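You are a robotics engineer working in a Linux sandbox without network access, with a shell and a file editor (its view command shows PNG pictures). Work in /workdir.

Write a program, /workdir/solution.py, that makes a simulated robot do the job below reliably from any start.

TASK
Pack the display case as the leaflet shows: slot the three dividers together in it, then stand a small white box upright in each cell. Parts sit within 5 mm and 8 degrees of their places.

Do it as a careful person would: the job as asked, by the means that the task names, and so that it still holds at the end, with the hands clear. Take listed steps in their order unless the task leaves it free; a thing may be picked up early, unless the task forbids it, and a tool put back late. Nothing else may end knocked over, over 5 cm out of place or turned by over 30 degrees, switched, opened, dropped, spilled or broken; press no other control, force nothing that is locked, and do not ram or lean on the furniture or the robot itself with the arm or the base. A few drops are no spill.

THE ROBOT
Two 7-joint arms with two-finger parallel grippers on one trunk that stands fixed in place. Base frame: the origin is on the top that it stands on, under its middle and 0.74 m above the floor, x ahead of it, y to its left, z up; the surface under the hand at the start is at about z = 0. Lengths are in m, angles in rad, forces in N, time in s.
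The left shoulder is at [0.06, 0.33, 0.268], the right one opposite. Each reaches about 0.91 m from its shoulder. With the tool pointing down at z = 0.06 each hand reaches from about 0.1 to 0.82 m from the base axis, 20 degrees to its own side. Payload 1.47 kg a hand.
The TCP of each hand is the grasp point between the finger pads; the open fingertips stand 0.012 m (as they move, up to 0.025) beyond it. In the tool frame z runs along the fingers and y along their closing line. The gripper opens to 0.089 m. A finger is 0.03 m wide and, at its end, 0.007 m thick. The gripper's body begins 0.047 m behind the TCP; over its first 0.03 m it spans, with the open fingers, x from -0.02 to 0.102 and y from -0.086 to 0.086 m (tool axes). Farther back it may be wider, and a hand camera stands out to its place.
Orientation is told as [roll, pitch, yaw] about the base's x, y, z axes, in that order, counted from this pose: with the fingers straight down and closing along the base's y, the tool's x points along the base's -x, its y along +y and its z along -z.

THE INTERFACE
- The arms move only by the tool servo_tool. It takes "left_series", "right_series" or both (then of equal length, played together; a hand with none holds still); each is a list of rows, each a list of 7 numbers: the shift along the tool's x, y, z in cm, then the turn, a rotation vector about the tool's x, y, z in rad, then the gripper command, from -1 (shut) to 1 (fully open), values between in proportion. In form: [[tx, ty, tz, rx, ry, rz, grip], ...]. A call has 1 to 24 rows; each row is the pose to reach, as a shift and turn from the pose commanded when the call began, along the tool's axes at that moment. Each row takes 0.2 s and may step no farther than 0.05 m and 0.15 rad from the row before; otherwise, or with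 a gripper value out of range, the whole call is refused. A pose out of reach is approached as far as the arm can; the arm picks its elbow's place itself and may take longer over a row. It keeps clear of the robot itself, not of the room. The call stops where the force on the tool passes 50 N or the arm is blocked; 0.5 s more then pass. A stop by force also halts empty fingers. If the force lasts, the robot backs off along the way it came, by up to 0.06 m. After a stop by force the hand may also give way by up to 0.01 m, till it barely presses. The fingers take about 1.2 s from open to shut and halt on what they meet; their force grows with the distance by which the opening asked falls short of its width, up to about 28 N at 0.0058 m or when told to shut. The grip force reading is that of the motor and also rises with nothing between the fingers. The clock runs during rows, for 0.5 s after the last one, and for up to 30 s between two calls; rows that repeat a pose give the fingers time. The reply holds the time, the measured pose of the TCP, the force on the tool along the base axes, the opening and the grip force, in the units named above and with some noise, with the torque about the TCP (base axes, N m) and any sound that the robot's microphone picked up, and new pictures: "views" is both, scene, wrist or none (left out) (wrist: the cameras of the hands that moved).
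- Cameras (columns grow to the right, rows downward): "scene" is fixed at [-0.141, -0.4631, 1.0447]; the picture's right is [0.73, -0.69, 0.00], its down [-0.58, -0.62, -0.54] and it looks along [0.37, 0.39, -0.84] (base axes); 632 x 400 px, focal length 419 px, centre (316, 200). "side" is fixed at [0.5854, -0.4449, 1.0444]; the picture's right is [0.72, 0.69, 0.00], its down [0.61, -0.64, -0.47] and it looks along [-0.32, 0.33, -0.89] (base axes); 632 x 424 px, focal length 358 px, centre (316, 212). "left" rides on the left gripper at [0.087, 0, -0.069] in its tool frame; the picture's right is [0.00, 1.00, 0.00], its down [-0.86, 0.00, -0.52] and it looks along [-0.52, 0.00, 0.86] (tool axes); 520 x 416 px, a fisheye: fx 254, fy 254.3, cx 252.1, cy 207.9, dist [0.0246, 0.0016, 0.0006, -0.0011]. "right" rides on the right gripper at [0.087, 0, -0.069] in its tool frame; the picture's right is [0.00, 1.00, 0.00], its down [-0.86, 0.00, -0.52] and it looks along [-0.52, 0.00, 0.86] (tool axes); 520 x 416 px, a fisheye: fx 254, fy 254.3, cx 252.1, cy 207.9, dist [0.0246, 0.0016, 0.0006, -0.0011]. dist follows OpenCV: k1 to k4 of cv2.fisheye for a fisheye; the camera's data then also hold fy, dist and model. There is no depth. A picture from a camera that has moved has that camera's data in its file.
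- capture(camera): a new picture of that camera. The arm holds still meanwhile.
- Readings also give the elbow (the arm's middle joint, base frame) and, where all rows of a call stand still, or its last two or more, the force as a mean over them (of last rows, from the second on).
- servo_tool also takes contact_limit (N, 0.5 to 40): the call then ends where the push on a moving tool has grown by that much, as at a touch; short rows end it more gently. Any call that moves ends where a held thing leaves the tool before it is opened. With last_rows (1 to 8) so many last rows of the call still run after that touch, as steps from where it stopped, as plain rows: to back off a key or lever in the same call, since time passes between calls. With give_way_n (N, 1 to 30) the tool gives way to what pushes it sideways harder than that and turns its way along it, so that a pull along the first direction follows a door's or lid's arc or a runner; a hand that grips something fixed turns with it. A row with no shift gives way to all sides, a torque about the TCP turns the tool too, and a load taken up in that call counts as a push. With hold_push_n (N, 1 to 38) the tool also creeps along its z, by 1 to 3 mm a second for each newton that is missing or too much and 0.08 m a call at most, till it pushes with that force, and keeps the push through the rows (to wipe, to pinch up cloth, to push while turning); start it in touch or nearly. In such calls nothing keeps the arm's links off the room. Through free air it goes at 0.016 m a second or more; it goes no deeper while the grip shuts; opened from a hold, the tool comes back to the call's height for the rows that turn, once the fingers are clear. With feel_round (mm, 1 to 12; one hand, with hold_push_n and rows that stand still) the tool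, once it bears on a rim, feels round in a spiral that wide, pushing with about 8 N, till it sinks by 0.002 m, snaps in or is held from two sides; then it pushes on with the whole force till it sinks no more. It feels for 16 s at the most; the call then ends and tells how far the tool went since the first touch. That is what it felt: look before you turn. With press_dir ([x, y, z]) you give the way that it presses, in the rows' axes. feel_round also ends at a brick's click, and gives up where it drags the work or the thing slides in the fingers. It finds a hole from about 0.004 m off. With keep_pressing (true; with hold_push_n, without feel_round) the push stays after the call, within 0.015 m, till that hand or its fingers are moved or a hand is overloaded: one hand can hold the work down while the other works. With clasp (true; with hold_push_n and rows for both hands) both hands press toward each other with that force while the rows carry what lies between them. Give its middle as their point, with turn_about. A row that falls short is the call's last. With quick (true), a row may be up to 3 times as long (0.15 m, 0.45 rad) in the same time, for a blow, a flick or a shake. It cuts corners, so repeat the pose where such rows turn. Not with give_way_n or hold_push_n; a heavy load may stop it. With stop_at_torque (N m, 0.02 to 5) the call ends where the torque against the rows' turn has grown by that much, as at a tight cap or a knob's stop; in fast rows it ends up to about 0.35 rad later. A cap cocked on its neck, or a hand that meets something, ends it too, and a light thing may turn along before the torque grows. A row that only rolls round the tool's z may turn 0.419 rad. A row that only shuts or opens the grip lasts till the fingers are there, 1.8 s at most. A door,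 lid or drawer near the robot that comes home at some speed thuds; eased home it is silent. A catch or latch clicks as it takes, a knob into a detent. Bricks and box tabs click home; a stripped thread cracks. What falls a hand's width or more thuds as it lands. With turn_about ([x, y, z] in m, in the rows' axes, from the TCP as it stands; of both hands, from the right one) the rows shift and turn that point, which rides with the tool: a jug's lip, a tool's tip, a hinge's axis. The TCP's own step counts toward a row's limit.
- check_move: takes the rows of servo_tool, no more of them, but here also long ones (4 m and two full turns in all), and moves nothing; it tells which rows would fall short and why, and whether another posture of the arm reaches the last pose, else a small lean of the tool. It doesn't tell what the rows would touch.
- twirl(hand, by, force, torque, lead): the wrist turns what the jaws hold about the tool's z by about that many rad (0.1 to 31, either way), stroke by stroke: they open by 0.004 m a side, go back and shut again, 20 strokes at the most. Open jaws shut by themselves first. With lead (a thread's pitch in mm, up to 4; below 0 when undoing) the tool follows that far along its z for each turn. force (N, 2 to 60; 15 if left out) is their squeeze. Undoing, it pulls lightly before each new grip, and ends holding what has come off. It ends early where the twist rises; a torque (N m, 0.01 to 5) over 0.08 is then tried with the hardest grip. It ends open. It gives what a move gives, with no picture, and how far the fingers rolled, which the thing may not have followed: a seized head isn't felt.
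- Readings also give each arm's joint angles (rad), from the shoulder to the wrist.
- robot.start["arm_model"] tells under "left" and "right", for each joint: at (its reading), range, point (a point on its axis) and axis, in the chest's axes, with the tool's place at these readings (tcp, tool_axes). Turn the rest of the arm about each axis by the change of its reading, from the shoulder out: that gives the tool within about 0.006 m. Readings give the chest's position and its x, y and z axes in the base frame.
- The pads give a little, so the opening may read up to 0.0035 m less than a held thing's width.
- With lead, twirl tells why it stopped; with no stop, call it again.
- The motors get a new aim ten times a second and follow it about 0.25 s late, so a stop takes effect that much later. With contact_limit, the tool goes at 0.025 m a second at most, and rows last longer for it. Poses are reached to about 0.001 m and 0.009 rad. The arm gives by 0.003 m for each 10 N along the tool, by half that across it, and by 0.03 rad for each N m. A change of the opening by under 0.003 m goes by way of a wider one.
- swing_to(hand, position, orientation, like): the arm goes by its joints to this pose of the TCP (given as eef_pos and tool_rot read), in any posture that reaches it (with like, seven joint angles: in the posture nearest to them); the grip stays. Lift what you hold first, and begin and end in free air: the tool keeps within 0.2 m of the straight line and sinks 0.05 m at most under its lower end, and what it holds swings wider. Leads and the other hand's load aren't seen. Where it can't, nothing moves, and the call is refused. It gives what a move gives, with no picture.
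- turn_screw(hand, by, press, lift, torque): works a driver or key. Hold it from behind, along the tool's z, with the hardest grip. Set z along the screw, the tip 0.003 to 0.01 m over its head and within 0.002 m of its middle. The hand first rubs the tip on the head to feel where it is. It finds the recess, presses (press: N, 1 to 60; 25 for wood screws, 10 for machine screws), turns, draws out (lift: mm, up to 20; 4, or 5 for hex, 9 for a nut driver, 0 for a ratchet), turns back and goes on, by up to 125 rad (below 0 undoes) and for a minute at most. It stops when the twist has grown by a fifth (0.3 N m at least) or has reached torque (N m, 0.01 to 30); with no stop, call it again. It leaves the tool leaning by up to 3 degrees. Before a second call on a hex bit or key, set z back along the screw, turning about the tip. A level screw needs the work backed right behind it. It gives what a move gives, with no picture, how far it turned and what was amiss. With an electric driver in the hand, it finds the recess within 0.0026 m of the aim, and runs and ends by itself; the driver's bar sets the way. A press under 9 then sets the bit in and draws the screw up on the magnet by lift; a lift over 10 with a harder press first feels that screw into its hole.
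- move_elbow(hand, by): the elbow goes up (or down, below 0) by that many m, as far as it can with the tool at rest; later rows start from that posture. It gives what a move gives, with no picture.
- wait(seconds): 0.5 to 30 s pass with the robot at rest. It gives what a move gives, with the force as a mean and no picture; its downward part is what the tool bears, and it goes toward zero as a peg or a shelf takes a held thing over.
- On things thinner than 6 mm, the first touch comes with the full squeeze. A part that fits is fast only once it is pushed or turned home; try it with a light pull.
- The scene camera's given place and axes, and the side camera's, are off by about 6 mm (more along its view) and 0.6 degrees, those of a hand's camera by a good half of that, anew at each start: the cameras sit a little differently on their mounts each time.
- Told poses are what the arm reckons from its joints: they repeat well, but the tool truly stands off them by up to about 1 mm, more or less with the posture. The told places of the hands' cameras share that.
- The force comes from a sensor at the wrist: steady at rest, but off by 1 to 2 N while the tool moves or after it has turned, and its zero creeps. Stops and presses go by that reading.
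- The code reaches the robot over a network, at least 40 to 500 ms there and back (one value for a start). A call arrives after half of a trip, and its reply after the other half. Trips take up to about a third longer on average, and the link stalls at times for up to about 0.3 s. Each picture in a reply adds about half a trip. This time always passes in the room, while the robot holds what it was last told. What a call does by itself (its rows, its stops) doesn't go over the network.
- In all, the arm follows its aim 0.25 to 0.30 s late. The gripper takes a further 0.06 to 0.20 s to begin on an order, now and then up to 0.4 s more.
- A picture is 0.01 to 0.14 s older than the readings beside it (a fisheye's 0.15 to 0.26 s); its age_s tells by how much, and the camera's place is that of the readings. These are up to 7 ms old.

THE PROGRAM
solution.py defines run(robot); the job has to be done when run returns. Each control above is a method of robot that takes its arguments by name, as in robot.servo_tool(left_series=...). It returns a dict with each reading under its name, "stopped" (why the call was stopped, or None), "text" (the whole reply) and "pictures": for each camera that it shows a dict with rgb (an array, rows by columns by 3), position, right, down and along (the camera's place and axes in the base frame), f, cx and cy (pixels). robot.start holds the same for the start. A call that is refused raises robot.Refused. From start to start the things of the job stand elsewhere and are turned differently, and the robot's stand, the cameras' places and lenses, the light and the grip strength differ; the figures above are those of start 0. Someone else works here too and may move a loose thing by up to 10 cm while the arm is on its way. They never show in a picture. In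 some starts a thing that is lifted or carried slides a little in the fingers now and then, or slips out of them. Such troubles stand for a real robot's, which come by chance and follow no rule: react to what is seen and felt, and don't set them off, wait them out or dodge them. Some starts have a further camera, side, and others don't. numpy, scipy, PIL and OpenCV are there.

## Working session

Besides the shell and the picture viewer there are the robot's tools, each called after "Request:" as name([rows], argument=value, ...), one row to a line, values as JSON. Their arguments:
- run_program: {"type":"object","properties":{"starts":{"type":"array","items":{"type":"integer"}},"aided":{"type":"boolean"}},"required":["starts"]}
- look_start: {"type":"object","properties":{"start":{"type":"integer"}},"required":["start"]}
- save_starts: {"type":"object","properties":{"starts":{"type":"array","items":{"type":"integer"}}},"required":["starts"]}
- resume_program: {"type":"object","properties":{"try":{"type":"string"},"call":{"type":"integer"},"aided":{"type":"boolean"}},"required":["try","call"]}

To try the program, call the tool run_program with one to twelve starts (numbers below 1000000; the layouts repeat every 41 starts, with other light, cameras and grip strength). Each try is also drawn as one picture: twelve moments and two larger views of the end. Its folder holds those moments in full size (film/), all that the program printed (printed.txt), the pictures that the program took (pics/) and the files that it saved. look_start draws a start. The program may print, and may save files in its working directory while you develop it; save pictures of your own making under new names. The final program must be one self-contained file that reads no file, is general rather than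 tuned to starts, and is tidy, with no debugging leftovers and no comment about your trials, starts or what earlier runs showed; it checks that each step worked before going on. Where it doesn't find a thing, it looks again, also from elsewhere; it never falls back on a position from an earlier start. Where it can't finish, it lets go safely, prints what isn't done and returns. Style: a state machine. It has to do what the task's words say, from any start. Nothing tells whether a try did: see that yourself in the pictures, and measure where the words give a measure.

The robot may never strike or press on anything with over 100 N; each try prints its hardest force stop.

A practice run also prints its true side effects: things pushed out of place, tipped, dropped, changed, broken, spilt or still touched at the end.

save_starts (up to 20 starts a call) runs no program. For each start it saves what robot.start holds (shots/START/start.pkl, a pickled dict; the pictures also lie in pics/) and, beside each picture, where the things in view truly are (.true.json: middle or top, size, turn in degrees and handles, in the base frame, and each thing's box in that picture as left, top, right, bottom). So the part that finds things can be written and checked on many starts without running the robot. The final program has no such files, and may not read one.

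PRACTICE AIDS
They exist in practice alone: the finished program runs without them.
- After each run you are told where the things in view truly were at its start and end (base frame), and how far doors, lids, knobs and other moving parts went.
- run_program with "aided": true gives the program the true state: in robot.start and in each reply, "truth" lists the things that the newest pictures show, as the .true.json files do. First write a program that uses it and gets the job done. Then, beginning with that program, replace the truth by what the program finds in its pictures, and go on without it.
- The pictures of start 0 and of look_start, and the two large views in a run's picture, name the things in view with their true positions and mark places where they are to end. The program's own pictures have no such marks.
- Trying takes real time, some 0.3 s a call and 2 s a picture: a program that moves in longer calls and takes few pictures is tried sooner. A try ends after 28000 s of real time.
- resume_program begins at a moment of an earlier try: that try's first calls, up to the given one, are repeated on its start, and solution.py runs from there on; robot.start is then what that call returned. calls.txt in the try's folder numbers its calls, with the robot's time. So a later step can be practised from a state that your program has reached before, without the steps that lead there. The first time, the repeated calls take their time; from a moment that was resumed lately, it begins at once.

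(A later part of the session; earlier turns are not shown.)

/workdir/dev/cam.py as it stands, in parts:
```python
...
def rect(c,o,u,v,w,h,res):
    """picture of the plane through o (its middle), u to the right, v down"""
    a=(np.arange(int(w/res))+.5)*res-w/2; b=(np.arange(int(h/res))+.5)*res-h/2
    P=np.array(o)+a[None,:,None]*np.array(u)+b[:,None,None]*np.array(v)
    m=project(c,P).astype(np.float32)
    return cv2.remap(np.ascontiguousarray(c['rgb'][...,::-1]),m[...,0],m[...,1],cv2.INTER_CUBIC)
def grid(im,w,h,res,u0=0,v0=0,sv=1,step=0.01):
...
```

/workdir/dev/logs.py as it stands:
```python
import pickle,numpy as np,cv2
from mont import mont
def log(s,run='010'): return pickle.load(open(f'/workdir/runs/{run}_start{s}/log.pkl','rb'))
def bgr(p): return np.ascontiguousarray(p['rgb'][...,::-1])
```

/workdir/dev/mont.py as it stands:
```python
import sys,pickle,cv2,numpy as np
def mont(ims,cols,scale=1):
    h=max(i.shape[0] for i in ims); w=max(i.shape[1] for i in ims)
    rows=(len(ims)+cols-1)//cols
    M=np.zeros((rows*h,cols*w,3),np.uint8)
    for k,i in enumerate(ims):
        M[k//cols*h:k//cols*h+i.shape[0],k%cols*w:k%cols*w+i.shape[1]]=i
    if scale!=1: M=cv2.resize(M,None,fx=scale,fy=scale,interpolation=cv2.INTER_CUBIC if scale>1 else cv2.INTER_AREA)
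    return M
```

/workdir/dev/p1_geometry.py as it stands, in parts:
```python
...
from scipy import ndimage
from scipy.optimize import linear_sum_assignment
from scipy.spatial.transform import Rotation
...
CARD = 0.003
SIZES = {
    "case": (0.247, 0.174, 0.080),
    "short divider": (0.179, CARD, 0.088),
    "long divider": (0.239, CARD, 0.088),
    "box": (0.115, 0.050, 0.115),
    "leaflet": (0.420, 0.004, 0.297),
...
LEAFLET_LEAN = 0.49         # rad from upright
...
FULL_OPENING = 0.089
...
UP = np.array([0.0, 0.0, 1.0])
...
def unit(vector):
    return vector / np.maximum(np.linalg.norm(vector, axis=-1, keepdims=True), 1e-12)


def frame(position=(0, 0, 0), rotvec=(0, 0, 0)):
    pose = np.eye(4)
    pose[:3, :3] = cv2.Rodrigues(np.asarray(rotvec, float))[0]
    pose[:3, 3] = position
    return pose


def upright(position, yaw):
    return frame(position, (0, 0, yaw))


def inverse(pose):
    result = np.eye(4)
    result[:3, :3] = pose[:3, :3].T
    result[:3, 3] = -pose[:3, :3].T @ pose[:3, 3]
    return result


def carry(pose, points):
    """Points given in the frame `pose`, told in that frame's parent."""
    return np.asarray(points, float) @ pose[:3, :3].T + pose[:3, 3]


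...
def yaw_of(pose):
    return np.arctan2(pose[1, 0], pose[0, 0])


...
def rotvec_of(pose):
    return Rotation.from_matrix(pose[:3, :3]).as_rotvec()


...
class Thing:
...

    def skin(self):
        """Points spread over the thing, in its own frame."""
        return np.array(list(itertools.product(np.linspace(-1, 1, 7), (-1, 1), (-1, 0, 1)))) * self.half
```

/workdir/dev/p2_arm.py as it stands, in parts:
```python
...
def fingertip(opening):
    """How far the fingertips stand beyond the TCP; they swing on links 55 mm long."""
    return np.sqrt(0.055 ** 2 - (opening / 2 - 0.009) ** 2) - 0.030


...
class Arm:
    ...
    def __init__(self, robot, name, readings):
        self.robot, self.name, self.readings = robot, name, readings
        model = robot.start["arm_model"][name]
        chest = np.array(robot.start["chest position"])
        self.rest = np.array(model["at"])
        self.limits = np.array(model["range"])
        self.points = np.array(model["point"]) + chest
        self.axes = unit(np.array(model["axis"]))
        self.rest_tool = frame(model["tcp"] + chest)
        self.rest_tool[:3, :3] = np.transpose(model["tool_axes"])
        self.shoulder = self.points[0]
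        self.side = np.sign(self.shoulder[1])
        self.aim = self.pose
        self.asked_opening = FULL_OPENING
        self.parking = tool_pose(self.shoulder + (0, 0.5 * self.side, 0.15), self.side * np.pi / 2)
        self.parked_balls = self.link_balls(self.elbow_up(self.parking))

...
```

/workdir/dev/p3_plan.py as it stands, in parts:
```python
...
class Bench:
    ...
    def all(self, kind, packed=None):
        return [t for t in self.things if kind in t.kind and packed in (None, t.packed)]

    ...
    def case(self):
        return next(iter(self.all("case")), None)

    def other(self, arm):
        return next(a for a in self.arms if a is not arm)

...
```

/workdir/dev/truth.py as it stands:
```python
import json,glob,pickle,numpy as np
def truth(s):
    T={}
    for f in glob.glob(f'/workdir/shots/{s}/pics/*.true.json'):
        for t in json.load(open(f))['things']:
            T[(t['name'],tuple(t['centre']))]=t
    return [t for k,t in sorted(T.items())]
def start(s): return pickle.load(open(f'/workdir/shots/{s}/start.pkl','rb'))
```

View /workdir/v/c.png

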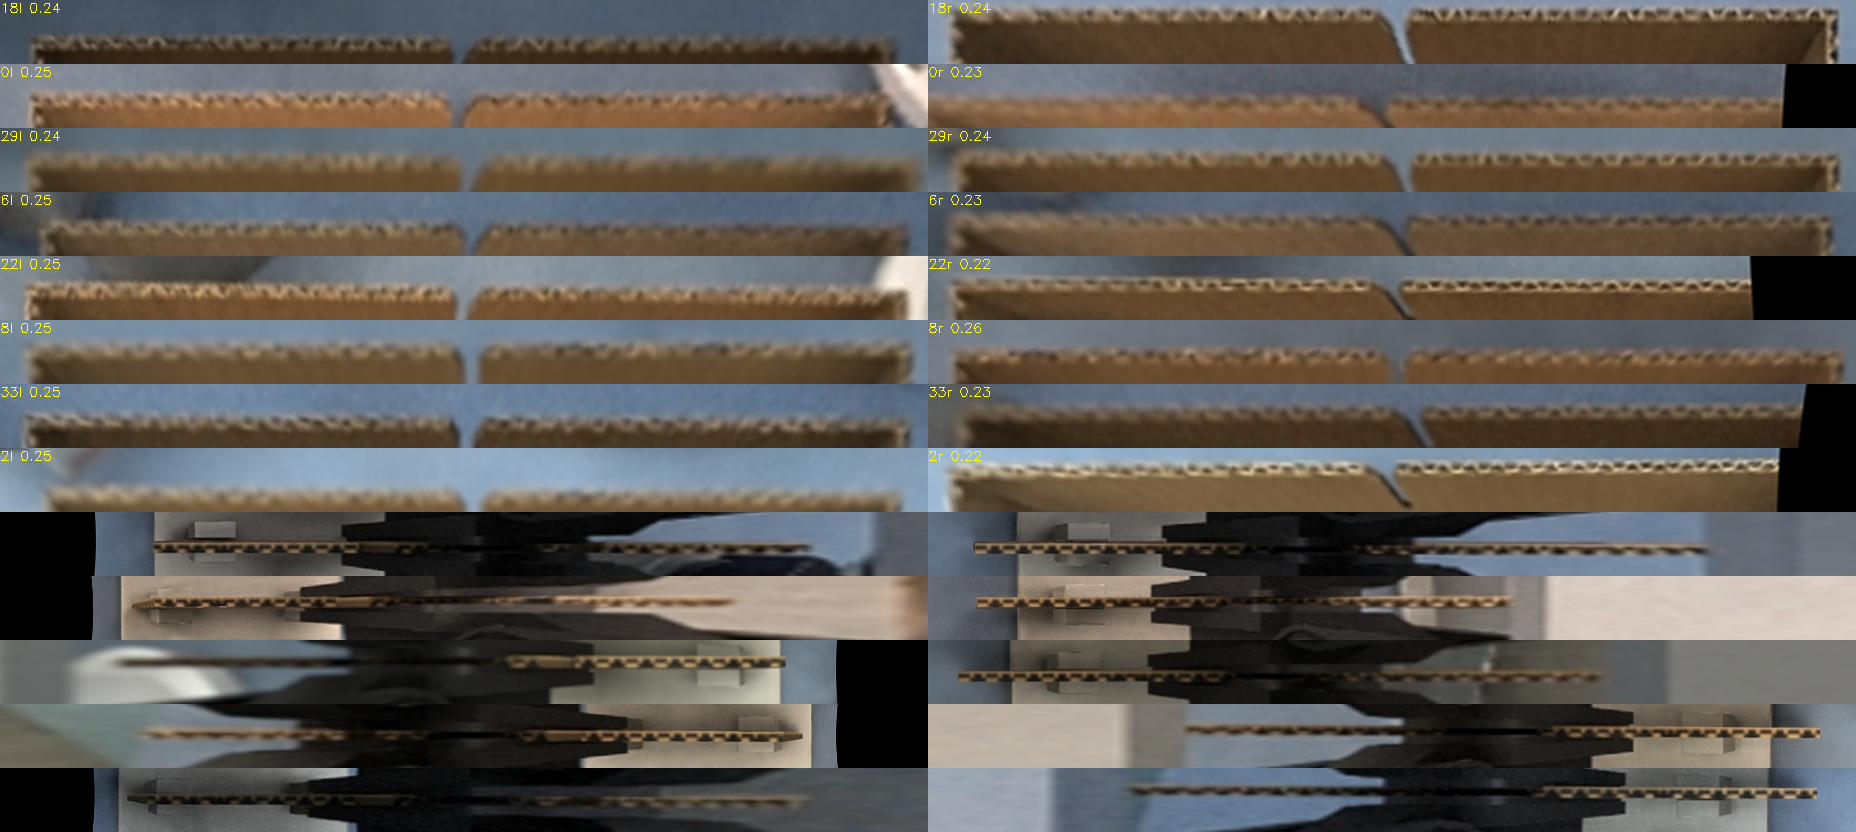

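```bash
cd /workdir/dev; cat > /tmp/per.py <<'E'
import sys;sys.path.insert(0,'/workdir/dev')
from logs import *
from cam import *
from scipy import ndimage as nd
res=.00025
def spec(im):
    g=im.astype(float).mean(2); g=g/(nd.gaussian_filter(g,8)+5)
    g=nd.gaussian_filter1d(g,3,axis=0,order=1)
    n=g.shape[1];Ps=np.arange(.0055,.009,.00002);u=np.arange(n)*res
    Z=np.abs((g*np.hanning(n))@np.exp(2j*np.pi*u[:,None]/Ps))
    i,j=np.unravel_index(Z.argmax(),Z.shape);return round(Ps[j]*1e3,2),round(Z.max()/np.median(Z))
for s in (18,0,29,6,22,8,33,2):
    L=log(s);out=[]
    for h in ('left','right'):
        c=[l for l in L if l['tag']=='calib' and l['name']==h]
        l=c[min(2,len(c)-1)]
        t=[t for t in l['truth'] if t['name']=='display case'][0]
        for dx in(-.0855,.0855):
            out.append(spec(rect(l['pic'],np.array(t['centre'])+[dx,-.06,.04],(0,1,0),(1,0,0),.11,.018,res)))
        out.append(spec(rect(l['pic'],np.array(t['centre'])+[0,-.122,.04],(1,0,0),(0,1,0),.15,.018,res)))
    for l in L:
      if l['tag'] in ('hover short','hover long'):
        p=np.array(l['rd'][l['name']+'_eef_pos'])
        t=min([t for t in l['truth'] if 'divider' in t['name']],key=lambda t:np.linalg.norm(t['centre']-p))
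        y=np.radians(t['yaw']);u=np.array([np.cos(y),np.sin(y),0]);v=np.cross(u,[0,0,1])
        out.append(spec(rect(l['pic'],np.array(t['centre'])+[0,0,.044],u,v,.2,.018,res)))
    print(s,' '.join(f'{a}/{b}' for a,b in out))
ims=[]
for s in (18,0,29,22,33,8):
    L=log(s)
    for tag in('high box','hover box','grip box'):
        l=[l for l in L if l['tag']==tag][0]
        p=np.array(l['rd'][l['name']+'_eef_pos'])
        t=min([t for t in l['truth'] if 'box' in t['name']],key=lambda t:np.linalg.norm(t['centre']-p))
        y=np.radians(t['yaw']);u=np.array([np.cos(y),np.sin(y),0]);u*=np.sign(u@(l['pic']['position']-p));v=np.cross(u,[0,0,1])
        ims.append(grid(rect(l['pic'],np.array(t['centre'])+[0,0,.057],u,v,.15,.07,.0003),.15,.07,.0003))
cv2.imwrite('../v/c.png',mont(ims[:12],3))
E
python /tmp/per.py
```

```text
18 7.52/57 7.5/6 7.52/42 7.7/19 7.68/96 7.7/20 7.78/31 7.78/27 7.4/46
0 7.44/39 7.5/24 7.46/85 7.94/17 7.94/10 7.9/16 7.3/35 7.3/45 7.32/41
29 7.78/26 7.24/2 7.74/18 7.66/24 7.68/49 7.7/52 7.82/48 7.74/30 7.86/45
6 7.52/25 7.74/5 7.52/51 7.7/16 7.64/14 7.66/23 7.58/29
22 7.64/19 7.72/7 7.64/78 7.56/34 7.58/28 7.58/24 7.6/41 7.62/36 7.62/35
8 7.7/26 7.74/67 7.68/66 7.74/40 7.72/58 7.72/75 7.7/32 7.72/30 7.72/31
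33 7.72/33 7.76/56 7.72/35 7.78/16 7.74/13 7.8/19 7.74/16 7.66/32 7.7/21
2 7.44/30 7.46/59 7.44/77 7.52/36 7.46/91 7.48/48 7.28/17
```

View /workdir/v/c.png

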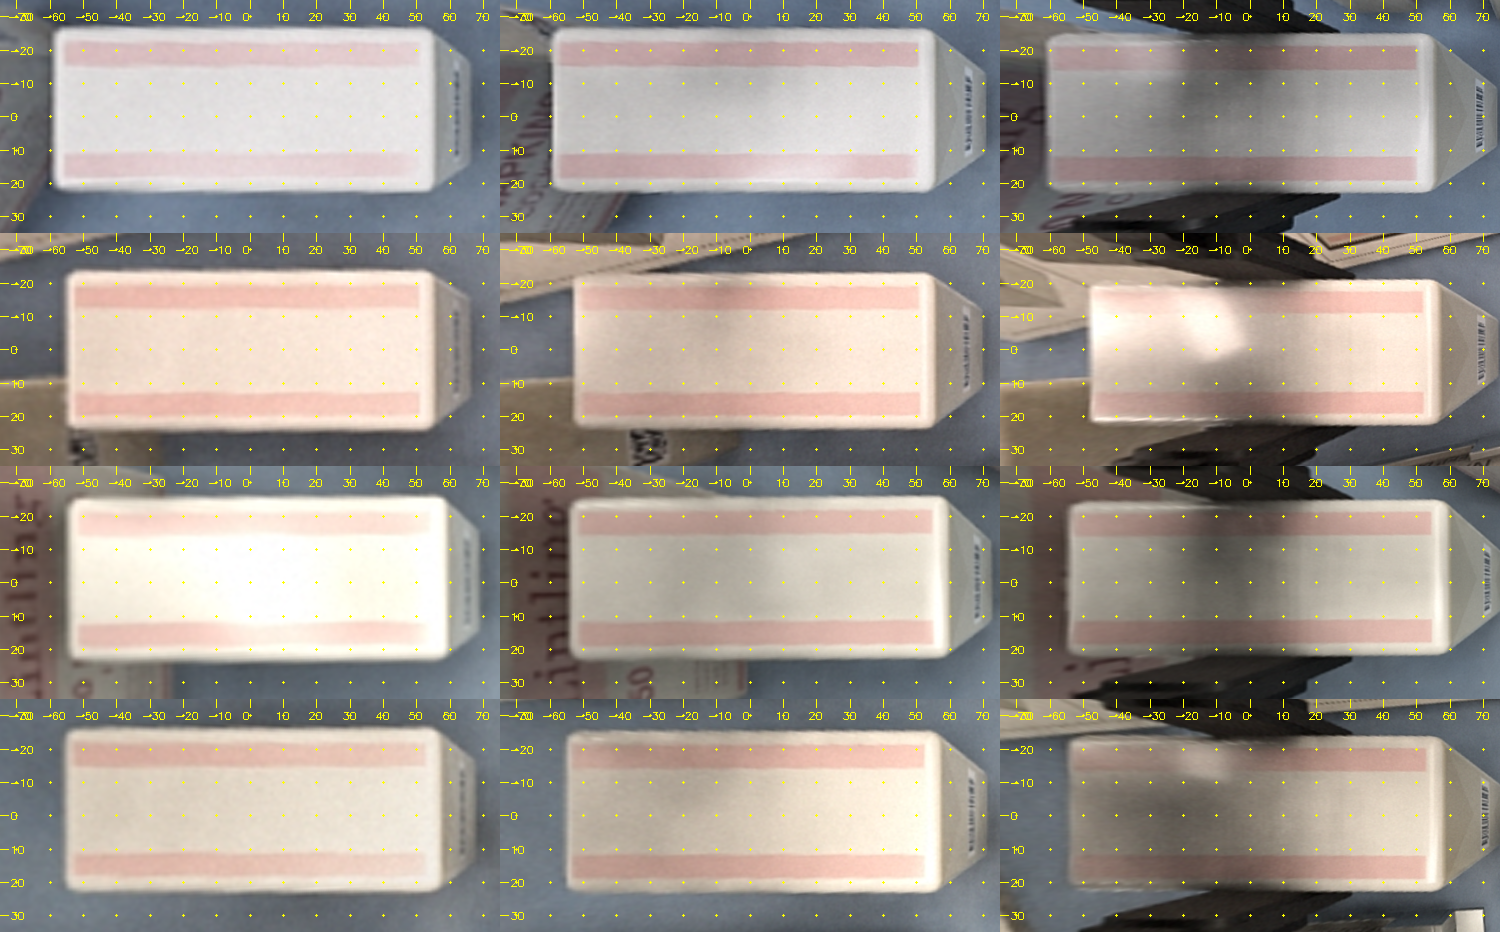

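```bash
cd /workdir/dev; sed -i 's/from scipy.optimize import linear_sum_assignment/from scipy.optimize import least_squares, linear_sum_assignment/' p1_geometry.py
cat > p4_vision.py <<'E'


# ------------------------------------------------------------------------------ pictures

FLUTE_PITCH = 0.0076        # of the wavy layer that shows in the card's cut edges
STRIPE = (0.0535, 0.0167)   # the two pink stripes on a box's top: half length, distance from the middle


class View:
    """A picture from a hand's camera, with the place that it was taken from."""

    def __init__(self, picture, arm):
        self.rgb = picture["rgb"].astype(np.float32) + 4
        self.arm, self.tool = arm, arm.pose
        self.told = np.eye(4)
        self.told[:3] = np.transpose([picture[key] for key in ("right", "down", "along", "position")])
        self.focus = np.array([picture["f"], picture["fy"]])
        self.centre = np.array([picture["cx"], picture["cy"]])
        self.distortion = np.r_[picture["dist"][::-1], 1]
        self.clear = self.clear_of_hand(arm.opening)

    @property
    def pose(self):
        return self.told @ frame(self.arm.camera_error[:3], self.arm.camera_error[3:6])

    def pixels(self, points):
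        local = carry(inverse(self.pose), points)
        radius = np.maximum(np.hypot(local[..., 0], local[..., 1]), 1e-9)
        angle = np.minimum(np.arctan2(radius, local[..., 2]), 1.5)
        scale = angle * np.polyval(self.distortion, angle ** 2) / radius
        return self.centre + self.focus * (1 + self.arm.camera_error[6]) * local[..., :2] * scale[..., None]

    def clear_of_hand(self, opening):
        """1 where the picture shows the room, 0 on the gripper and outside the lens's circle."""
        mask = np.zeros(self.rgb.shape[:2], np.uint8)
        cv2.circle(mask, self.centre.astype(int).tolist(), int(1.04 * self.focus[0]), 1, -1)
        tip, pad = fingertip(opening), opening / 2
        solids = [[(x, y, z) for x in (-0.04, 0.04) for y in (-0.05, 0, 0.05) for z in (-0.053, -0.07)]]
        for side in (-1, 1):
            finger = [(x, side * (pad + y), tip - z) for x in (-0.017, 0.017)
                      for y, z in ((-0.002, -0.003), (0.01, -0.003), (-0.002, 0.06), (0.016, 0.04))]
            links = [(x, side * (pad + y), tip - z) for x in (-0.017, 0.017)
                     for y, z in ((0, 0.04), (0.028, 0.042), (0.05, 0.09), (-0.01, 0.09))]
            solids += [finger, links]
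        for solid in solids:
            cv2.fillConvexPoly(mask, cv2.convexHull(self.pixels(carry(self.tool, solid)).astype(np.int32)), 0)
        return mask.astype(np.float32)

    def sample(self, points, hiders=()):
        """The colours at the points, and whether each is in sight."""
        pixels = self.pixels(points).astype(np.float32).reshape(-1, points.shape[-2], 2)
        colours, clear = [
            np.concatenate([cv2.remap(image, pixels[k:k + 30000], None, cv2.INTER_LINEAR)
                            for k in range(0, len(pixels), 30000)]) for image in (self.rgb, self.clear)]
        seen = clear.reshape(points.shape[:-1]) > 0.99
        for thing in hiders:
            seen &= ~thing.hides(points, self.pose[:3, 3])
        return np.maximum(colours.reshape(points.shape), 4), seen


def brownness(colours):
    red, green, blue = np.moveaxis(colours, -1, 0)
    return np.minimum(red - green, green - blue) / colours.sum(axis=-1)


def pinkness(colours):
    return np.log(colours[..., 0] / colours[..., 1])


# ------------------------------------------------------------------------------ measuring


@dataclass
class Mark:
    """A short straight piece of a thing's outline or pattern, in the thing's frame."""
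    kind: str
    middle: np.ndarray
    along: np.ndarray
    length: float


def marks_along(kind, start, end, length):
    start, end = np.array(start, float), np.array(end, float)
    whole = np.linalg.norm(end - start)
    count = max(1, round(whole / length))
    return [Mark(kind, start + (end - start) * (k + 0.5) / count, unit(end - start), whole / count)
            for k in range(count)]


def marks_of(thing):
    x, y, z = thing.half
    marks = []
    for a, b in itertools.product((-1, 1), repeat=2):
        if thing.kind == "case":
            marks += marks_along("flutes", (a * 0.008, b * (y - CARD / 2), z), (a * (x - 0.006), b * (y - CARD / 2), z), 0.027)
            marks += marks_along("flutes", (a * (x - CARD / 2), 0, z), (a * (x - CARD / 2), b * (y - 0.006), z), 0.027)
    return marks


def flute_response(colours, along, step):
    shade = np.log(colours.sum(axis=-1))
    window = np.hanning(len(along) + 2)[1:-1]
    shade = shade - np.average(shade, axis=0, weights=window)
    wave = (window * np.exp(2j * np.pi * along / FLUTE_PITCH)) @ shade / window.sum()
    return np.abs(ndimage.gaussian_filter1d(wave, 0.0008 / step, order=1, mode="nearest")) * 0.001 / step / 0.01


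RESPONSES = {"flutes": flute_response}


def sight(view, thing, reach, hiders=()):
    """Seeks the thing's marks within `reach` of where they should be: [(mark, pixel, strength)]."""
    step, found = 0.00025, []
    across = np.arange(-reach - 0.003, reach + 0.003 + step / 2, step)
    for mark in marks_of(thing):
        along = np.linspace(-0.5, 0.5, 2 + int(mark.length / 0.0005)) * mark.length
        line = mark.middle + across[:, None] * np.cross(UP, mark.along)
        colours, seen = view.sample(carry(thing.pose, line + along[:, None, None] * mark.along), hiders)
        usable = ndimage.binary_erosion(seen.all(axis=0), iterations=8)
        response = RESPONSES[mark.kind](colours, along, step) * usable
        k = int(np.argmax(response))
        if response[k] > 1 and usable[k - 1] and usable[k + 1]:
            before, peak, after = response[k - 1:k + 2]
            place = line[k] + (line[k + 1] - line[k]) * (after - before) / (4 * peak - 2 * before - 2 * after)
            found.append((mark, view.pixels(carry(thing.pose, place)), peak))
    return found


def misses(view, pose, sightings):
    """By how many pixels the marks of a thing at `pose` miss their sightings."""
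    if not sightings:
        return np.zeros(0)
    middles, alongs, pixels = (np.array(column) for column in zip(*[(m.middle, m.along, p) for m, p, _ in sightings]))
    expected = view.pixels(carry(pose, middles))
    way = unit(view.pixels(carry(pose, middles + 0.001 * alongs)) - expected)
    return way[:, 0] * (pixels - expected)[:, 1] - way[:, 1] * (pixels - expected)[:, 0]


def best_fit(residuals, spreads):
    """The changes, each expected within its spread, that best do away with the residuals (pixels)."""
    spreads = np.array(spreads)

    def softened(scaled):
        errors = residuals(scaled * spreads) / 0.3
        return np.r_[np.sign(errors) * np.sqrt(4 * np.log1p(errors ** 2 / 4)), scaled]

    rough = least_squares(lambda scaled: np.r_[residuals(scaled * spreads), 0.3 * scaled], 0 * spreads, loss="soft_l1")
    return least_squares(softened, rough.x).x * spreads


def nudged(pose, change):
    return pose @ upright((change[0], change[1], 0), change[2])


def calibrate(views, case, hiders, focus_spread=0.01):
    """Finds, from several views of the case, both its pose and how the camera sits on its mount."""
    arm = views[0].arm
    for reach in (0.012, 0.003):
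        sightings = [sight(view, case, reach, hiders) for view in views]

        def residuals(change):
            arm.camera_error = change[3:]
            return np.concatenate([misses(v, nudged(case.pose, change), s) for v, s in zip(views, sightings)])

        change = best_fit(residuals, [0.01, 0.01, 0.1, 0.003, 0.003, 0.005, 0.007, 0.007, 0.007, focus_spread])
        errors = residuals(change)
        case.pose = nudged(case.pose, change)
    return errors, sightings
E
python - <<'E'
import re
s=open('/workdir/dev/p1_geometry.py').read()
s=s.replace('''    def skin(self):''','''    def hides(self, points, eye):
        """Whether the thing stands between `eye` and each of the points."""
        start = carry(inverse(self.pose), eye)
        rays = carry(inverse(self.pose), points) - start + 1e-9
        crossings = np.array([(side * (self.half + 0.0005) - start) / rays for side in (-1, 1)])
        enters, leaves = crossings.min(axis=0).max(axis=-1), crossings.max(axis=0).min(axis=-1)
        return (enters < leaves) & (enters < 0.98) & (leaves > 0)

    def skin(self):''')
open('/workdir/dev/p1_geometry.py','w').write(s)
s=open('/workdir/dev/p2_arm.py').read()
s=s.replace("        self.asked_opening = FULL_OPENING\n","        self.asked_opening = FULL_OPENING\n        self.camera_error = np.zeros(7)\n")
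open('/workdir/dev/p2_arm.py','w').write(s)
E
cat > vt.py <<'E'
import sys,time,os
exec(''.join(open(f'/workdir/dev/{p}.py').read() for p in('p1_geometry','p2_arm','p3_plan','p4_vision')))
from logs import log,bgr,mont
from truth import truth
np.set_printoptions(precision=2,suppress=True,linewidth=200)
class FA(Arm):
    def __init__(s,name): s.name=name;s.camera_error=np.zeros(7)
def things_of(T):
    out=[]
    for t in T:
        k={'display case':'case','small white box':'box'}.get(t['name'],t['name'])
        if k not in SIZES: continue
        c=list(t['centre'])
        if k=='box' and abs(c[2]-.058)<.0011: c[2]=.0575
        P=upright(c,np.radians(t['yaw']))
        if k=='leaflet': P=P@frame((0,-0.023,0),(-LEAFLET_LEAN,0,0))
        out.append(Thing(k,P)); out[-1].tilt=t['tilt']
    return out
def views(s,run='010'):
    A={h:FA(h) for h in('left','right')};V=[]
    for l in log(s,run):
        if l['name'] not in A: continue
        a=A[l['name']];a.readings=l['rd'];v=View(l['pic'],a);v.tag=l['tag'];v.truth=things_of(l['truth'] or []);v.rd=l['rd'];v.opening=a.opening;V.append(v)
    return A,V
def img(v): return np.ascontiguousarray((v.rgb[...,::-1]-4).astype(np.uint8))
def draw(v,things,im=None,col=(0,255,0),k=1):
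    im=img(v) if im is None else im
    for t in things:
        x,y,z=t.half
        loop=[(-x,-y,z),(x,-y,z),(x,y,z),(-x,y,z),(-x,-y,z)] if t.kind!='leaflet' else [(-x,0,z),(x,0,z),(x,0,-z),(-x,0,-z),(-x,0,z)]
        P=np.concatenate([np.linspace(a,b,8) for a,b in zip(loop,loop[1:])])
        cv2.polylines(im,[(((v.pixels(carry(t.pose,P))+.5)*k-.5)*16).astype(np.int32)],False,col,1,cv2.LINE_AA,4)
    return im
S=(18,0,29,6,22,8,33,2)
E
cat > t_cal.py <<'E'
from vt import *
for s in S:
  A,V=views(s)
  for h,a in A.items():
    for fs in (.02,1e-5):
        a.camera_error=np.zeros(7)
        W=[v for v in V if v.arm is a and v.tag=='calib'];T=W[0].truth
        c0=[t for t in T if t.kind=='case'][0];c=Thing('case',nudged(c0.pose,(.003,-.003,.02)))
        t0=time.time();e,sg=calibrate(W,c,[t for t in T if t is not c0],fs)
        E=a.camera_error
        print(s,h[0],len(W),len(e),'med',round(np.median(abs(e)),2),'out',(abs(e)>1).sum(),'str',np.percentile([x[2] for g in sg for x in g],(10,50)).round(1),'cam',E[:3]*1e3,np.degrees(E[3:6]),'f%',round(E[6]*100,2),'case',(c.middle-c0.middle)[:2]*1e3,round(np.degrees(yaw_of(c.pose)),2),round(time.time()-t0,1))
E
python t_cal.py
```

```text
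18 l 4 107 med 0.11 out 7 str [4.2 6.5] cam [ 1.08  1.11 -5.3 ] [-0.17  0.04 -0.06] f% 0.5 case [ 0.03 -0.75] -89.91 2.6
18 l 4 107 med 0.13 out 7 str [4.2 6.5] cam [ 0.99  0.82 -4.06] [-0.23  0.05 -0.02] f% 0.0 case [ 0.04 -0.73] -89.95 2.5
18 r 4 101 med 0.29 out 16 str [4.5 7.2] cam [ 5.1  -2.78  3.85] [ 0.02 -0.71  0.44] f% -1.46 case [-0.36  0.82] -90.79 2.9
18 r 4 100 med 0.26 out 19 str [4.4 7.2] cam [ 4.81 -2.73  0.13] [ 0.03 -0.64  0.46] f% -0.0 case [-0.28  0.68] -90.79 2.8
0 l 4 108 med 0.12 out 5 str [4.  5.8] cam [-2.46 -0.11 -5.63] [-0.1   0.19  0.24] f% -0.16 case [ 0.5  -0.59] -90.16 2.7
0 l 4 108 med 0.12 out 6 str [4.  5.8] cam [-2.52  0.06 -6.02] [-0.06  0.2   0.24] f% -0.0 case [ 0.5  -0.59] -90.15 2.6
0 r 4 103 med 0.29 out 18 str [1.5 2.4] cam [-4.43 -4.92  6.69] [ 0.15  0.44 -0.55] f% -1.23 case [ 0.38 -0.08] -89.34 2.9
0 r 4 102 med 0.28 out 18 str [1.6 2.4] cam [-4.22 -4.52  3.65] [ 0.24  0.44 -0.65] f% -0.0 case [ 0.43 -0.19] -89.25 2.8
29 l 4 104 med 0.17 out 15 str [1.5 2.3] cam [ 2.89 -1.5   3.37] [-0.25 -0.25  0.84] f% -0.41 case [-0.56  0.2 ] -90.95 2.6
29 l 4 104 med 0.16 out 14 str [1.5 2.3] cam [ 3.01 -1.26  2.4 ] [-0.2  -0.27  0.81] f% -0.0 case [-0.57  0.19] -90.93 2.6
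29 r 4 100 med 0.17 out 18 str [3.3 4.9] cam [1.12 0.5  2.72] [-0.11  0.1  -0.31] f% -0.79 case [-0.04 -0.17] -89.7 3.0
29 r 4 100 med 0.18 out 19 str [3.3 4.9] cam [1.04 0.73 0.76] [-0.06  0.05 -0.08] f% -0.0 case [-0.05 -0.2 ] -89.92 3.1
6 l 4 106 med 0.24 out 14 str [2.8 4.6] cam [ 2.18  1.74 -4.35] [ 0.25 -0.02 -0.68] f% -0.23 case [-0.62  1.89] -89.5 3.0
6 l 4 106 med 0.25 out 14 str [2.8 4.6] cam [ 2.18  1.89 -4.93] [ 0.28 -0.02 -0.68] f% -0.0 case [-0.63  1.88] -89.51 2.7
6 r 4 101 med 0.21 out 22 str [2.3 3.4] cam [-1.89 -0.63  2.35] [ 0.1   0.88 -0.39] f% -1.34 case [0.44 1.04] -89.1 2.9
6 r 4 101 med 0.23 out 22 str [2.3 3.4] cam [-1.66 -0.14 -0.89] [ 0.24  0.81 -0.33] f% -0.0 case [0.5  0.89] -89.18 2.7
22 l 4 106 med 0.11 out 7 str [3.8 5.9] cam [ 0.26 -0.77 -0.17] [-0.22  0.11 -0.04] f% -0.04 case [ 0.53 -0.13] -90.24 2.5
22 l 4 106 med 0.11 out 7 str [3.8 5.9] cam [ 0.26 -0.74 -0.25] [-0.21  0.11 -0.04] f% -0.0 case [ 0.53 -0.13] -90.24 2.5
22 r 4 107 med 0.11 out 4 str [3.6 5.8] cam [ 3.75 -0.26 -1.55] [ 0.02 -0.4   0.18] f% -0.57 case [ 0.31 -0.43] -90.47 2.5
22 r 4 107 med 0.11 out 4 str [3.6 5.8] cam [ 3.92 -0.11 -3.02] [ 0.05 -0.41  0.12] f% -0.0 case [ 0.34 -0.45] -90.41 2.4
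8 l 4 105 med 0.14 out 13 str [2.6 3.9] cam [ 2.87 -1.18  2.26] [-0.14 -0.22  0.1 ] f% -0.75 case [ 0.15 -0.21] -90.01 2.9
8 l 4 105 med 0.17 out 14 str [2.6 3.9] cam [ 2.71 -0.48  0.38] [-0.01 -0.27  0.41] f% -0.0 case [ 0.14 -0.16] -90.31 2.7
8 r 4 109 med 0.14 out 5 str [4.3 6.1] cam [-0.93 -0.17  6.88] [-0.16  0.38 -0.09] f% -1.61 case [ 1.02 -0.3 ] -90.01 2.7
8 r 4 109 med 0.14 out 5 str [4.2 6.1] cam [-0.31 -0.06  2.55] [-0.06  0.37 -0.31] f% -0.0 case [ 1.46 -0.54] -89.8 2.8
33 l 4 106 med 0.24 out 14 str [3.5 6. ] cam [-0.55 -2.43  0.62] [-0.67  0.71 -1.24] f% 0.15 case [1.17 0.03] -88.72 2.8
33 l 4 106 med 0.25 out 13 str [3.5 6. ] cam [-0.98 -2.46  0.99] [-0.69  0.81 -1.26] f% -0.0 case [1.15 0.07] -88.65 2.6
33 r 4 102 med 0.25 out 22 str [2.3 3.3] cam [-0.78  1.29  4.25] [-0.32  0.09  0.57] f% -0.49 case [1.06 1.01] -90.45 2.7
33 r 4 102 med 0.23 out 22 str [2.3 3.3] cam [-0.77  1.53  3.03] [-0.26  0.1   0.53] f% -0.0 case [1.07 0.98] -90.42 2.7
2 l 4 105 med 0.21 out 20 str [1.8 3.1] cam [ 1.    2.36 -5.23] [-0.25  0.37 -0.65] f% 0.04 case [-0.07  0.57] -89.47 2.7
2 l 4 105 med 0.21 out 20 str [1.8 3.1] cam [ 1.01  2.33 -5.12] [-0.25  0.37 -0.66] f% 0.0 case [-0.07  0.57] -89.46 2.6
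2 r 4 105 med 0.3 out 18 str [4.  5.7] cam [  5.94  -4.9  -11.19] [-0.97 -0.6   1.04] f% 2.35 case [-0.2 -0.2] -90.99 2.7
2 r 4 105 med 0.27 out 18 str [4.  5.7] cam [ 4.03 -6.57 -5.26] [-1.34 -0.33  1.42] f% 0.0 case [-0.23 -0.18] -91.35 2.5
```

```bash
cd /workdir/dev; cat > /tmp/a.py <<'E'
import sys;sys.path.insert(0,'/workdir/dev')
from vt import *
ims=[]
for s,h in((2,'right'),(33,'left')):
        A,V=views(s);a=A[h]
        W=[v for v in V if v.arm is a and v.tag=='calib'];T=W[0].truth
        c0=[t for t in T if t.kind=='case'][0];c=Thing('case',nudged(c0.pose,(.003,-.003,.02)))
        e,sg=calibrate(W,c,[t for t in T if t is not c0],.01)
        for v,g in zip(W,sg):
            im=img(v);im[v.clear==0]=im[v.clear==0]//2+np.uint8([0,60,0])
            for (m,p,st),r in zip(g,misses(v,c.pose,g)):
                q=v.pixels(carry(c.pose,m.middle));cv2.line(im,q.astype(int).tolist(),(q+15*(p-q)).astype(int).tolist(),(0,0,255),2)
            ims.append(im)
            print((inverse(v.tool)@v.told)[:3,3]*1e3,np.degrees(rotvec_of(inverse(v.tool)@v.told)))
cv2.imwrite('../v/c.png',mont(ims,4,.9))
E
python /tmp/a.py
```

```text
[ 86.19   0.47 -67.7 ] [-24.51 -24.37  87.52]
[ 86.52   0.   -69.61] [-24.38 -24.45  87.59]
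[ 86.42   0.17 -68.8 ] [-24.31 -24.47  87.55]
[ 86.44   0.23 -69.06] [-24.32 -24.37  87.72]
[ 86.22  -0.32 -70.09] [-24.46 -24.55  87.52]
[ 86.74  -0.45 -69.6 ] [-24.36 -24.46  87.7 ]
[ 86.93  -0.33 -70.1 ] [-24.25 -24.34  87.61]
[ 86.91  -0.08 -69.55] [-24.39 -24.28  87.64]
```

View /workdir/v/c.png

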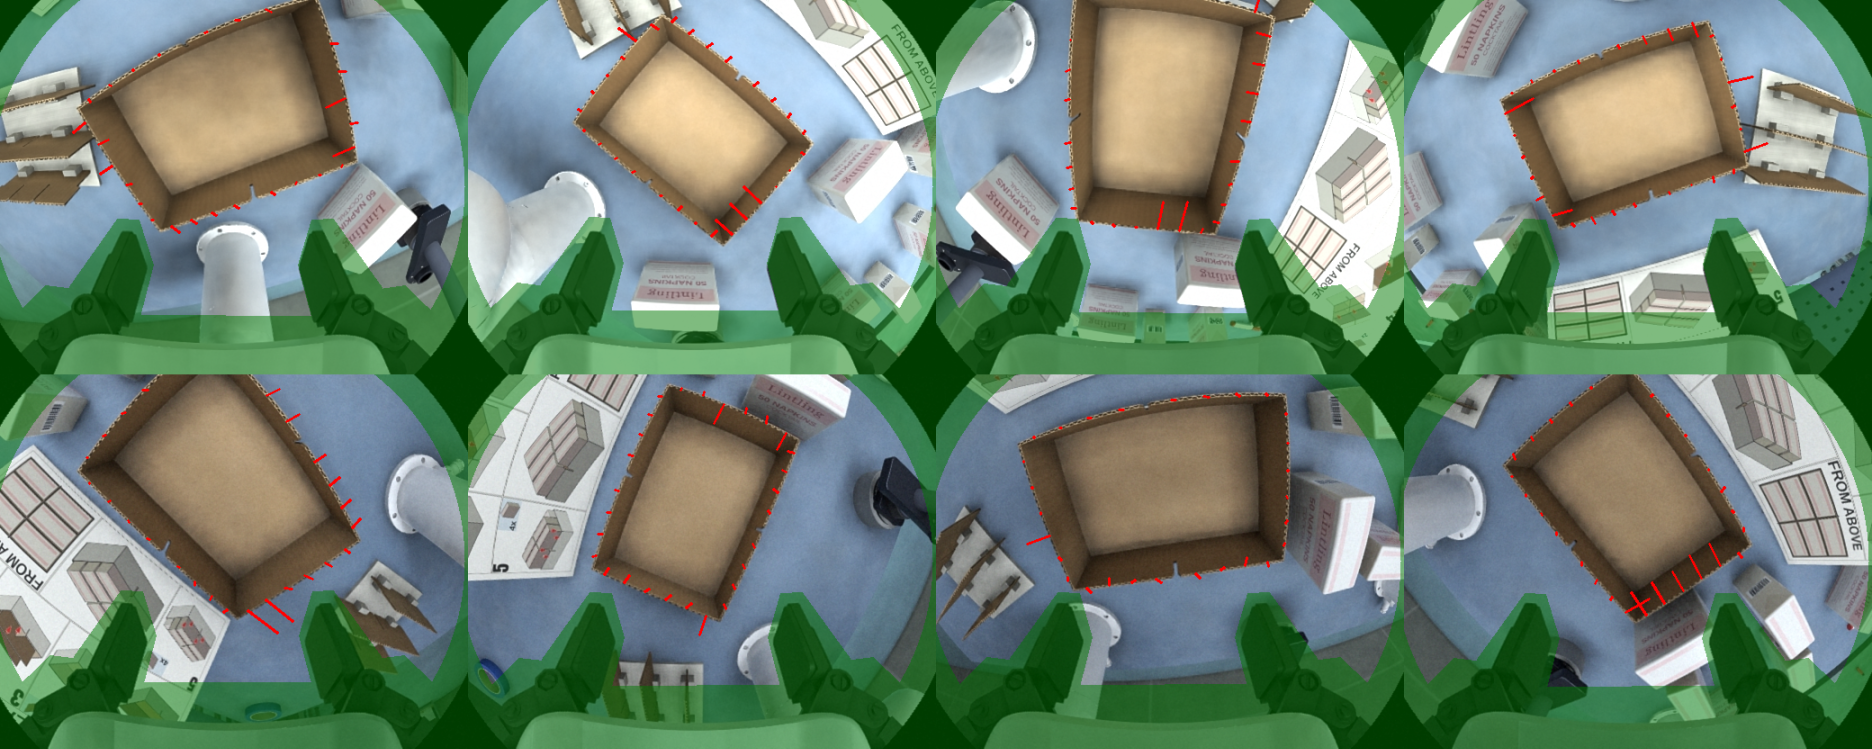

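```bash
cd /workdir/dev; python - <<'E'
s=open('p4_vision.py').read()
a=s.index('def flute_response');b=s.index('RESPONSES =')
s=s[:a]+'''def flute_response(colours, along, step):
    """A cut edge's two halves are light and dark by turns, each opposite to the other."""
    shade = colours.sum(axis=-1)
    window = np.hanning(len(along) + 2)[1:-1]
    mean = np.average(shade, axis=0, weights=window)
    wave = (window * np.exp(2j * np.pi * along / FLUTE_PITCH)) @ (shade - mean) / window.sum()
    wave = ndimage.gaussian_filter1d(wave, 0.0004 / step, mode="nearest")
    gap = round(0.001 / step)
    opposition = -(np.roll(wave, gap) * np.roll(wave, -gap).conj()).real
    return np.sqrt(np.maximum(opposition, 0)) / 2.0


'''+s[b:]
open('p4_vision.py','w').write(s)
E
sed -i 's/for fs in (.02,1e-5)/for fs in (.02,)/' t_cal.py; python t_cal.py
```

```text
18 l 4 104 med 0.15 out 8 str [2.4 6.4] cam [ 1.12  0.63 -6.11] [-0.27  0.01  0.03] f% 0.79 case [ 0.03 -1.  ] -90.01 2.8
18 r 4 99 med 0.23 out 9 str [3.5 9.5] cam [ 4.45 -2.21  2.96] [ 0.24 -0.58  0.57] f% -0.9 case [-0.27  0.42] -90.87 2.8
0 l 4 107 med 0.12 out 4 str [4.2 8.3] cam [-2.34 -0.14 -6.47] [-0.11  0.15  0.27] f% 0.17 case [ 0.49 -0.79] -90.2 2.6
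0 r 4 84 med 0.21 out 20 str [1.5 3.5] cam [-3.54 -3.03  9.99] [ 0.53  0.09 -0.66] f% -2.36 case [0.03 0.4 ] -89.43 3.1
29 l 4 78 med 0.13 out 0 str [1.4 3. ] cam [ 2.83 -1.79  2.06] [-0.29 -0.28  0.9 ] f% 0.2 case [-0.59 -0.64] -91.01 2.7
29 r 4 93 med 0.18 out 8 str [2.3 6.3] cam [2.06 1.08 1.33] [ 0.04 -0.26  0.13] f% -0.01 case [-0.11 -0.82] -90.28 2.6
6 l 4 98 med 0.24 out 14 str [2.3 5.2] cam [ 2.17  1.63 -4.98] [ 0.25 -0.01 -0.68] f% 0.15 case [-0.61  1.26] -89.49 3.1
6 r 4 84 med 0.15 out 4 str [2.1 4.3] cam [-1.3   0.08  1.33] [0.3  0.6  0.07] f% -0.77 case [0.46 0.26] -89.63 2.6
22 l 4 105 med 0.13 out 11 str [3.6 7.8] cam [ 0.65 -0.75 -1.11] [-0.21  0.02 -0.03] f% 0.36 case [ 0.5  -0.28] -90.29 2.7
22 r 4 105 med 0.14 out 6 str [2.9 7.4] cam [ 4.1   0.12 -2.24] [ 0.12 -0.48  0.2 ] f% -0.23 case [ 0.31 -0.61] -90.52 2.9
8 l 4 93 med 0.11 out 4 str [2.5 5.7] cam [ 3.02 -0.74  1.6 ] [-0.   -0.25  0.11] f% -0.29 case [ 0.12 -0.85] -90.02 2.9
8 r 4 108 med 0.2 out 14 str [2.7 7.3] cam [-0.62 -0.38  5.07] [-0.14  0.37 -0.18] f% -0.87 case [ 1.28 -0.73] -89.91 2.6
33 l 4 100 med 0.23 out 12 str [2.7 8. ] cam [-0.38 -1.88 -0.68] [-0.54  0.59 -0.93] f% 0.77 case [ 1.12 -0.26] -89.03 2.9
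33 r 4 92 med 0.25 out 20 str [1.4 3.6] cam [-0.5   2.53  5.17] [-0.04 -0.09  0.61] f% -0.63 case [0.85 1.17] -90.56 2.9
2 l 4 87 med 0.12 out 4 str [2.3 4.4] cam [ 1.22  2.29 -5.7 ] [-0.22  0.34 -0.7 ] f% 0.45 case [-0.14 -0.54] -89.42 2.5
2 r 4 100 med 0.28 out 13 str [ 4.1 10.2] cam [  5.53  -5.02 -11.51] [-0.97 -0.51  1.07] f% 2.58 case [-0.2  -0.85] -90.99 2.6
```

```bash
cd /workdir/dev; cat > /tmp/a.py <<'E'
import sys;sys.path.insert(0,'/workdir/dev')
from vt import *
def strip(v,P,o,u,w,h,res=.00014):
    u=np.array(u,float);n=np.cross(UP,u);a=np.arange(-w/2,w/2,res);b=np.arange(-h/2,h/2,res)
    c,seen=v.sample(carry(P,np.array(o)+a[None,:,None]*u+b[:,None,None]*n));im=np.clip(c[...,::-1]*1.4,0,255).astype(np.uint8).copy();im[len(b)//2,::40]=(0,0,255);return im
ims=[]
for s,h in((22,'right'),(22,'left')):
        A,V=views(s);a=A[h]
        W=[v for v in V if v.arm is a and v.tag=='calib'];T=W[0].truth
        c0=[t for t in T if t.kind=='case'][0];c=Thing('case',nudged(c0.pose,(.003,-.003,.02)))
        e,sg=calibrate(W,c,[t for t in T if t is not c0],.01)
        for v in [W[1]]+[v for v in V if v.arm is a and v.tag=='over short']:
            for o,u in(((0,.0855,.04),(1,0,0)),((0,-.0855,.04),(-1,0,0)),((.122,0,.04),(0,-1,0)),((-.122,0,.04),(0,1,0))):
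                ims.append(strip(v,c.pose,o,u,.255,.011))
        for v,g in zip(W,sg):
            r=misses(v,c.pose,g);M=np.array([m.middle for m,_,_ in g])
            print([r[sel].round(1) for sel in(M[:,1]>.085,M[:,1]<-.085,M[:,0]>.12,M[:,0]<-.12)])
cv2.imwrite('../v/c.png',mont(ims,1))
E
python /tmp/a.py | sed 's/array//g'
```

```text
[([-0.2, -0.2, -0. , -0.1,  0.2,  0.1,  0.1,  0. ]), ([ 0.1,  0.2,  0.3,  0.3, -0.3, -0.4, -0.3, -0.4]), ([-0. ,  0.1,  0.1, -0.3, -0.2, -0. ]), ([-0.4, -0.1, -2.6,  0.5,  0. ])]
[([ 0. , -0.1,  0. ,  0.1, -0.1,  0. ,  0.1,  0.1]), ([-0. , -0.1, -0. , -0. ,  0.1,  0. ,  0.1,  0. ]), ([-0. , -0.3,  0.2,  0.2,  0.3,  0.3]), ([-0.1,  2.5, -0.2,  0. ,  0. ,  0.2])]
[([ 0. ,  0.1,  0.2,  0.3, -0.1,  0.2,  0. ,  0.1]), ([ 0. , -0.3, -0.2,  0.1,  0.2,  0.3,  0.1]), ([-0.2,  0.2, -0.1, -2.4, -2.5,  1.7]), ([-0.8, -0.7])]
[([-0.1,  0. , -0.2, -0.2, -0.2, -0.2, -0.3, -0.4]), ([-0.1,  0.1, -0. ,  0.1, -0.1, -0.1,  0.1,  0.2]), ([-0.2, -0.1,  2.5, -2.7,  0.6]), ([ 0.2,  0.2, -0.1,  0.1, -0.4,  0. ])]
[([ 0.1,  0.4,  0.1, -0.1, -0. , -0.3, -0.1, -0.3]), ([ 0. ,  0. ,  0.1,  0. , -0. , -0. ]), ([ 0.4,  0.5, -0.2,  0.1, -0.2]), ([-0.1,  2.5,  2.4,  0.2, -2.5,  0. ])]
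[([-0.1,  0.1,  0.1, -0.1, -0. ,  0. ,  0.1,  0.2]), ([-0.1, -0.2, -0.1, -0.2,  0.1,  0. , -0.1, -0.1]), ([ 2.2, -0.3, -0.2, -2.3,  0.3,  0.3]), ([-0.2, -0.5, -2.6,  0.2,  0.8])]
[([ 0. ,  0.1,  0.2,  0.3, -0.1, -0.1]), ([ 0.1, -0.1,  0. , -0.3,  0.1, -0.1, -0.2,  0. ]), ([ 0.1, -0.2, -0.1,  0.1,  0.1]), ([-0.2, -1. ,  2.5, -0.2, -0.1,  0.3])]
[([-0. , -0.1, -0.1, -0.1,  0.1, -0.1,  0. ,  0. ]), ([-0.1, -0. , -0. ,  0.1,  0.2,  0.3,  0.2,  0.1]), ([ 2.6,  2.9,  3. , -0.1, -0.2, -0.2]), ([-0.1, -0.1,  0. , -2.7, -0.1,  0. ])]
```

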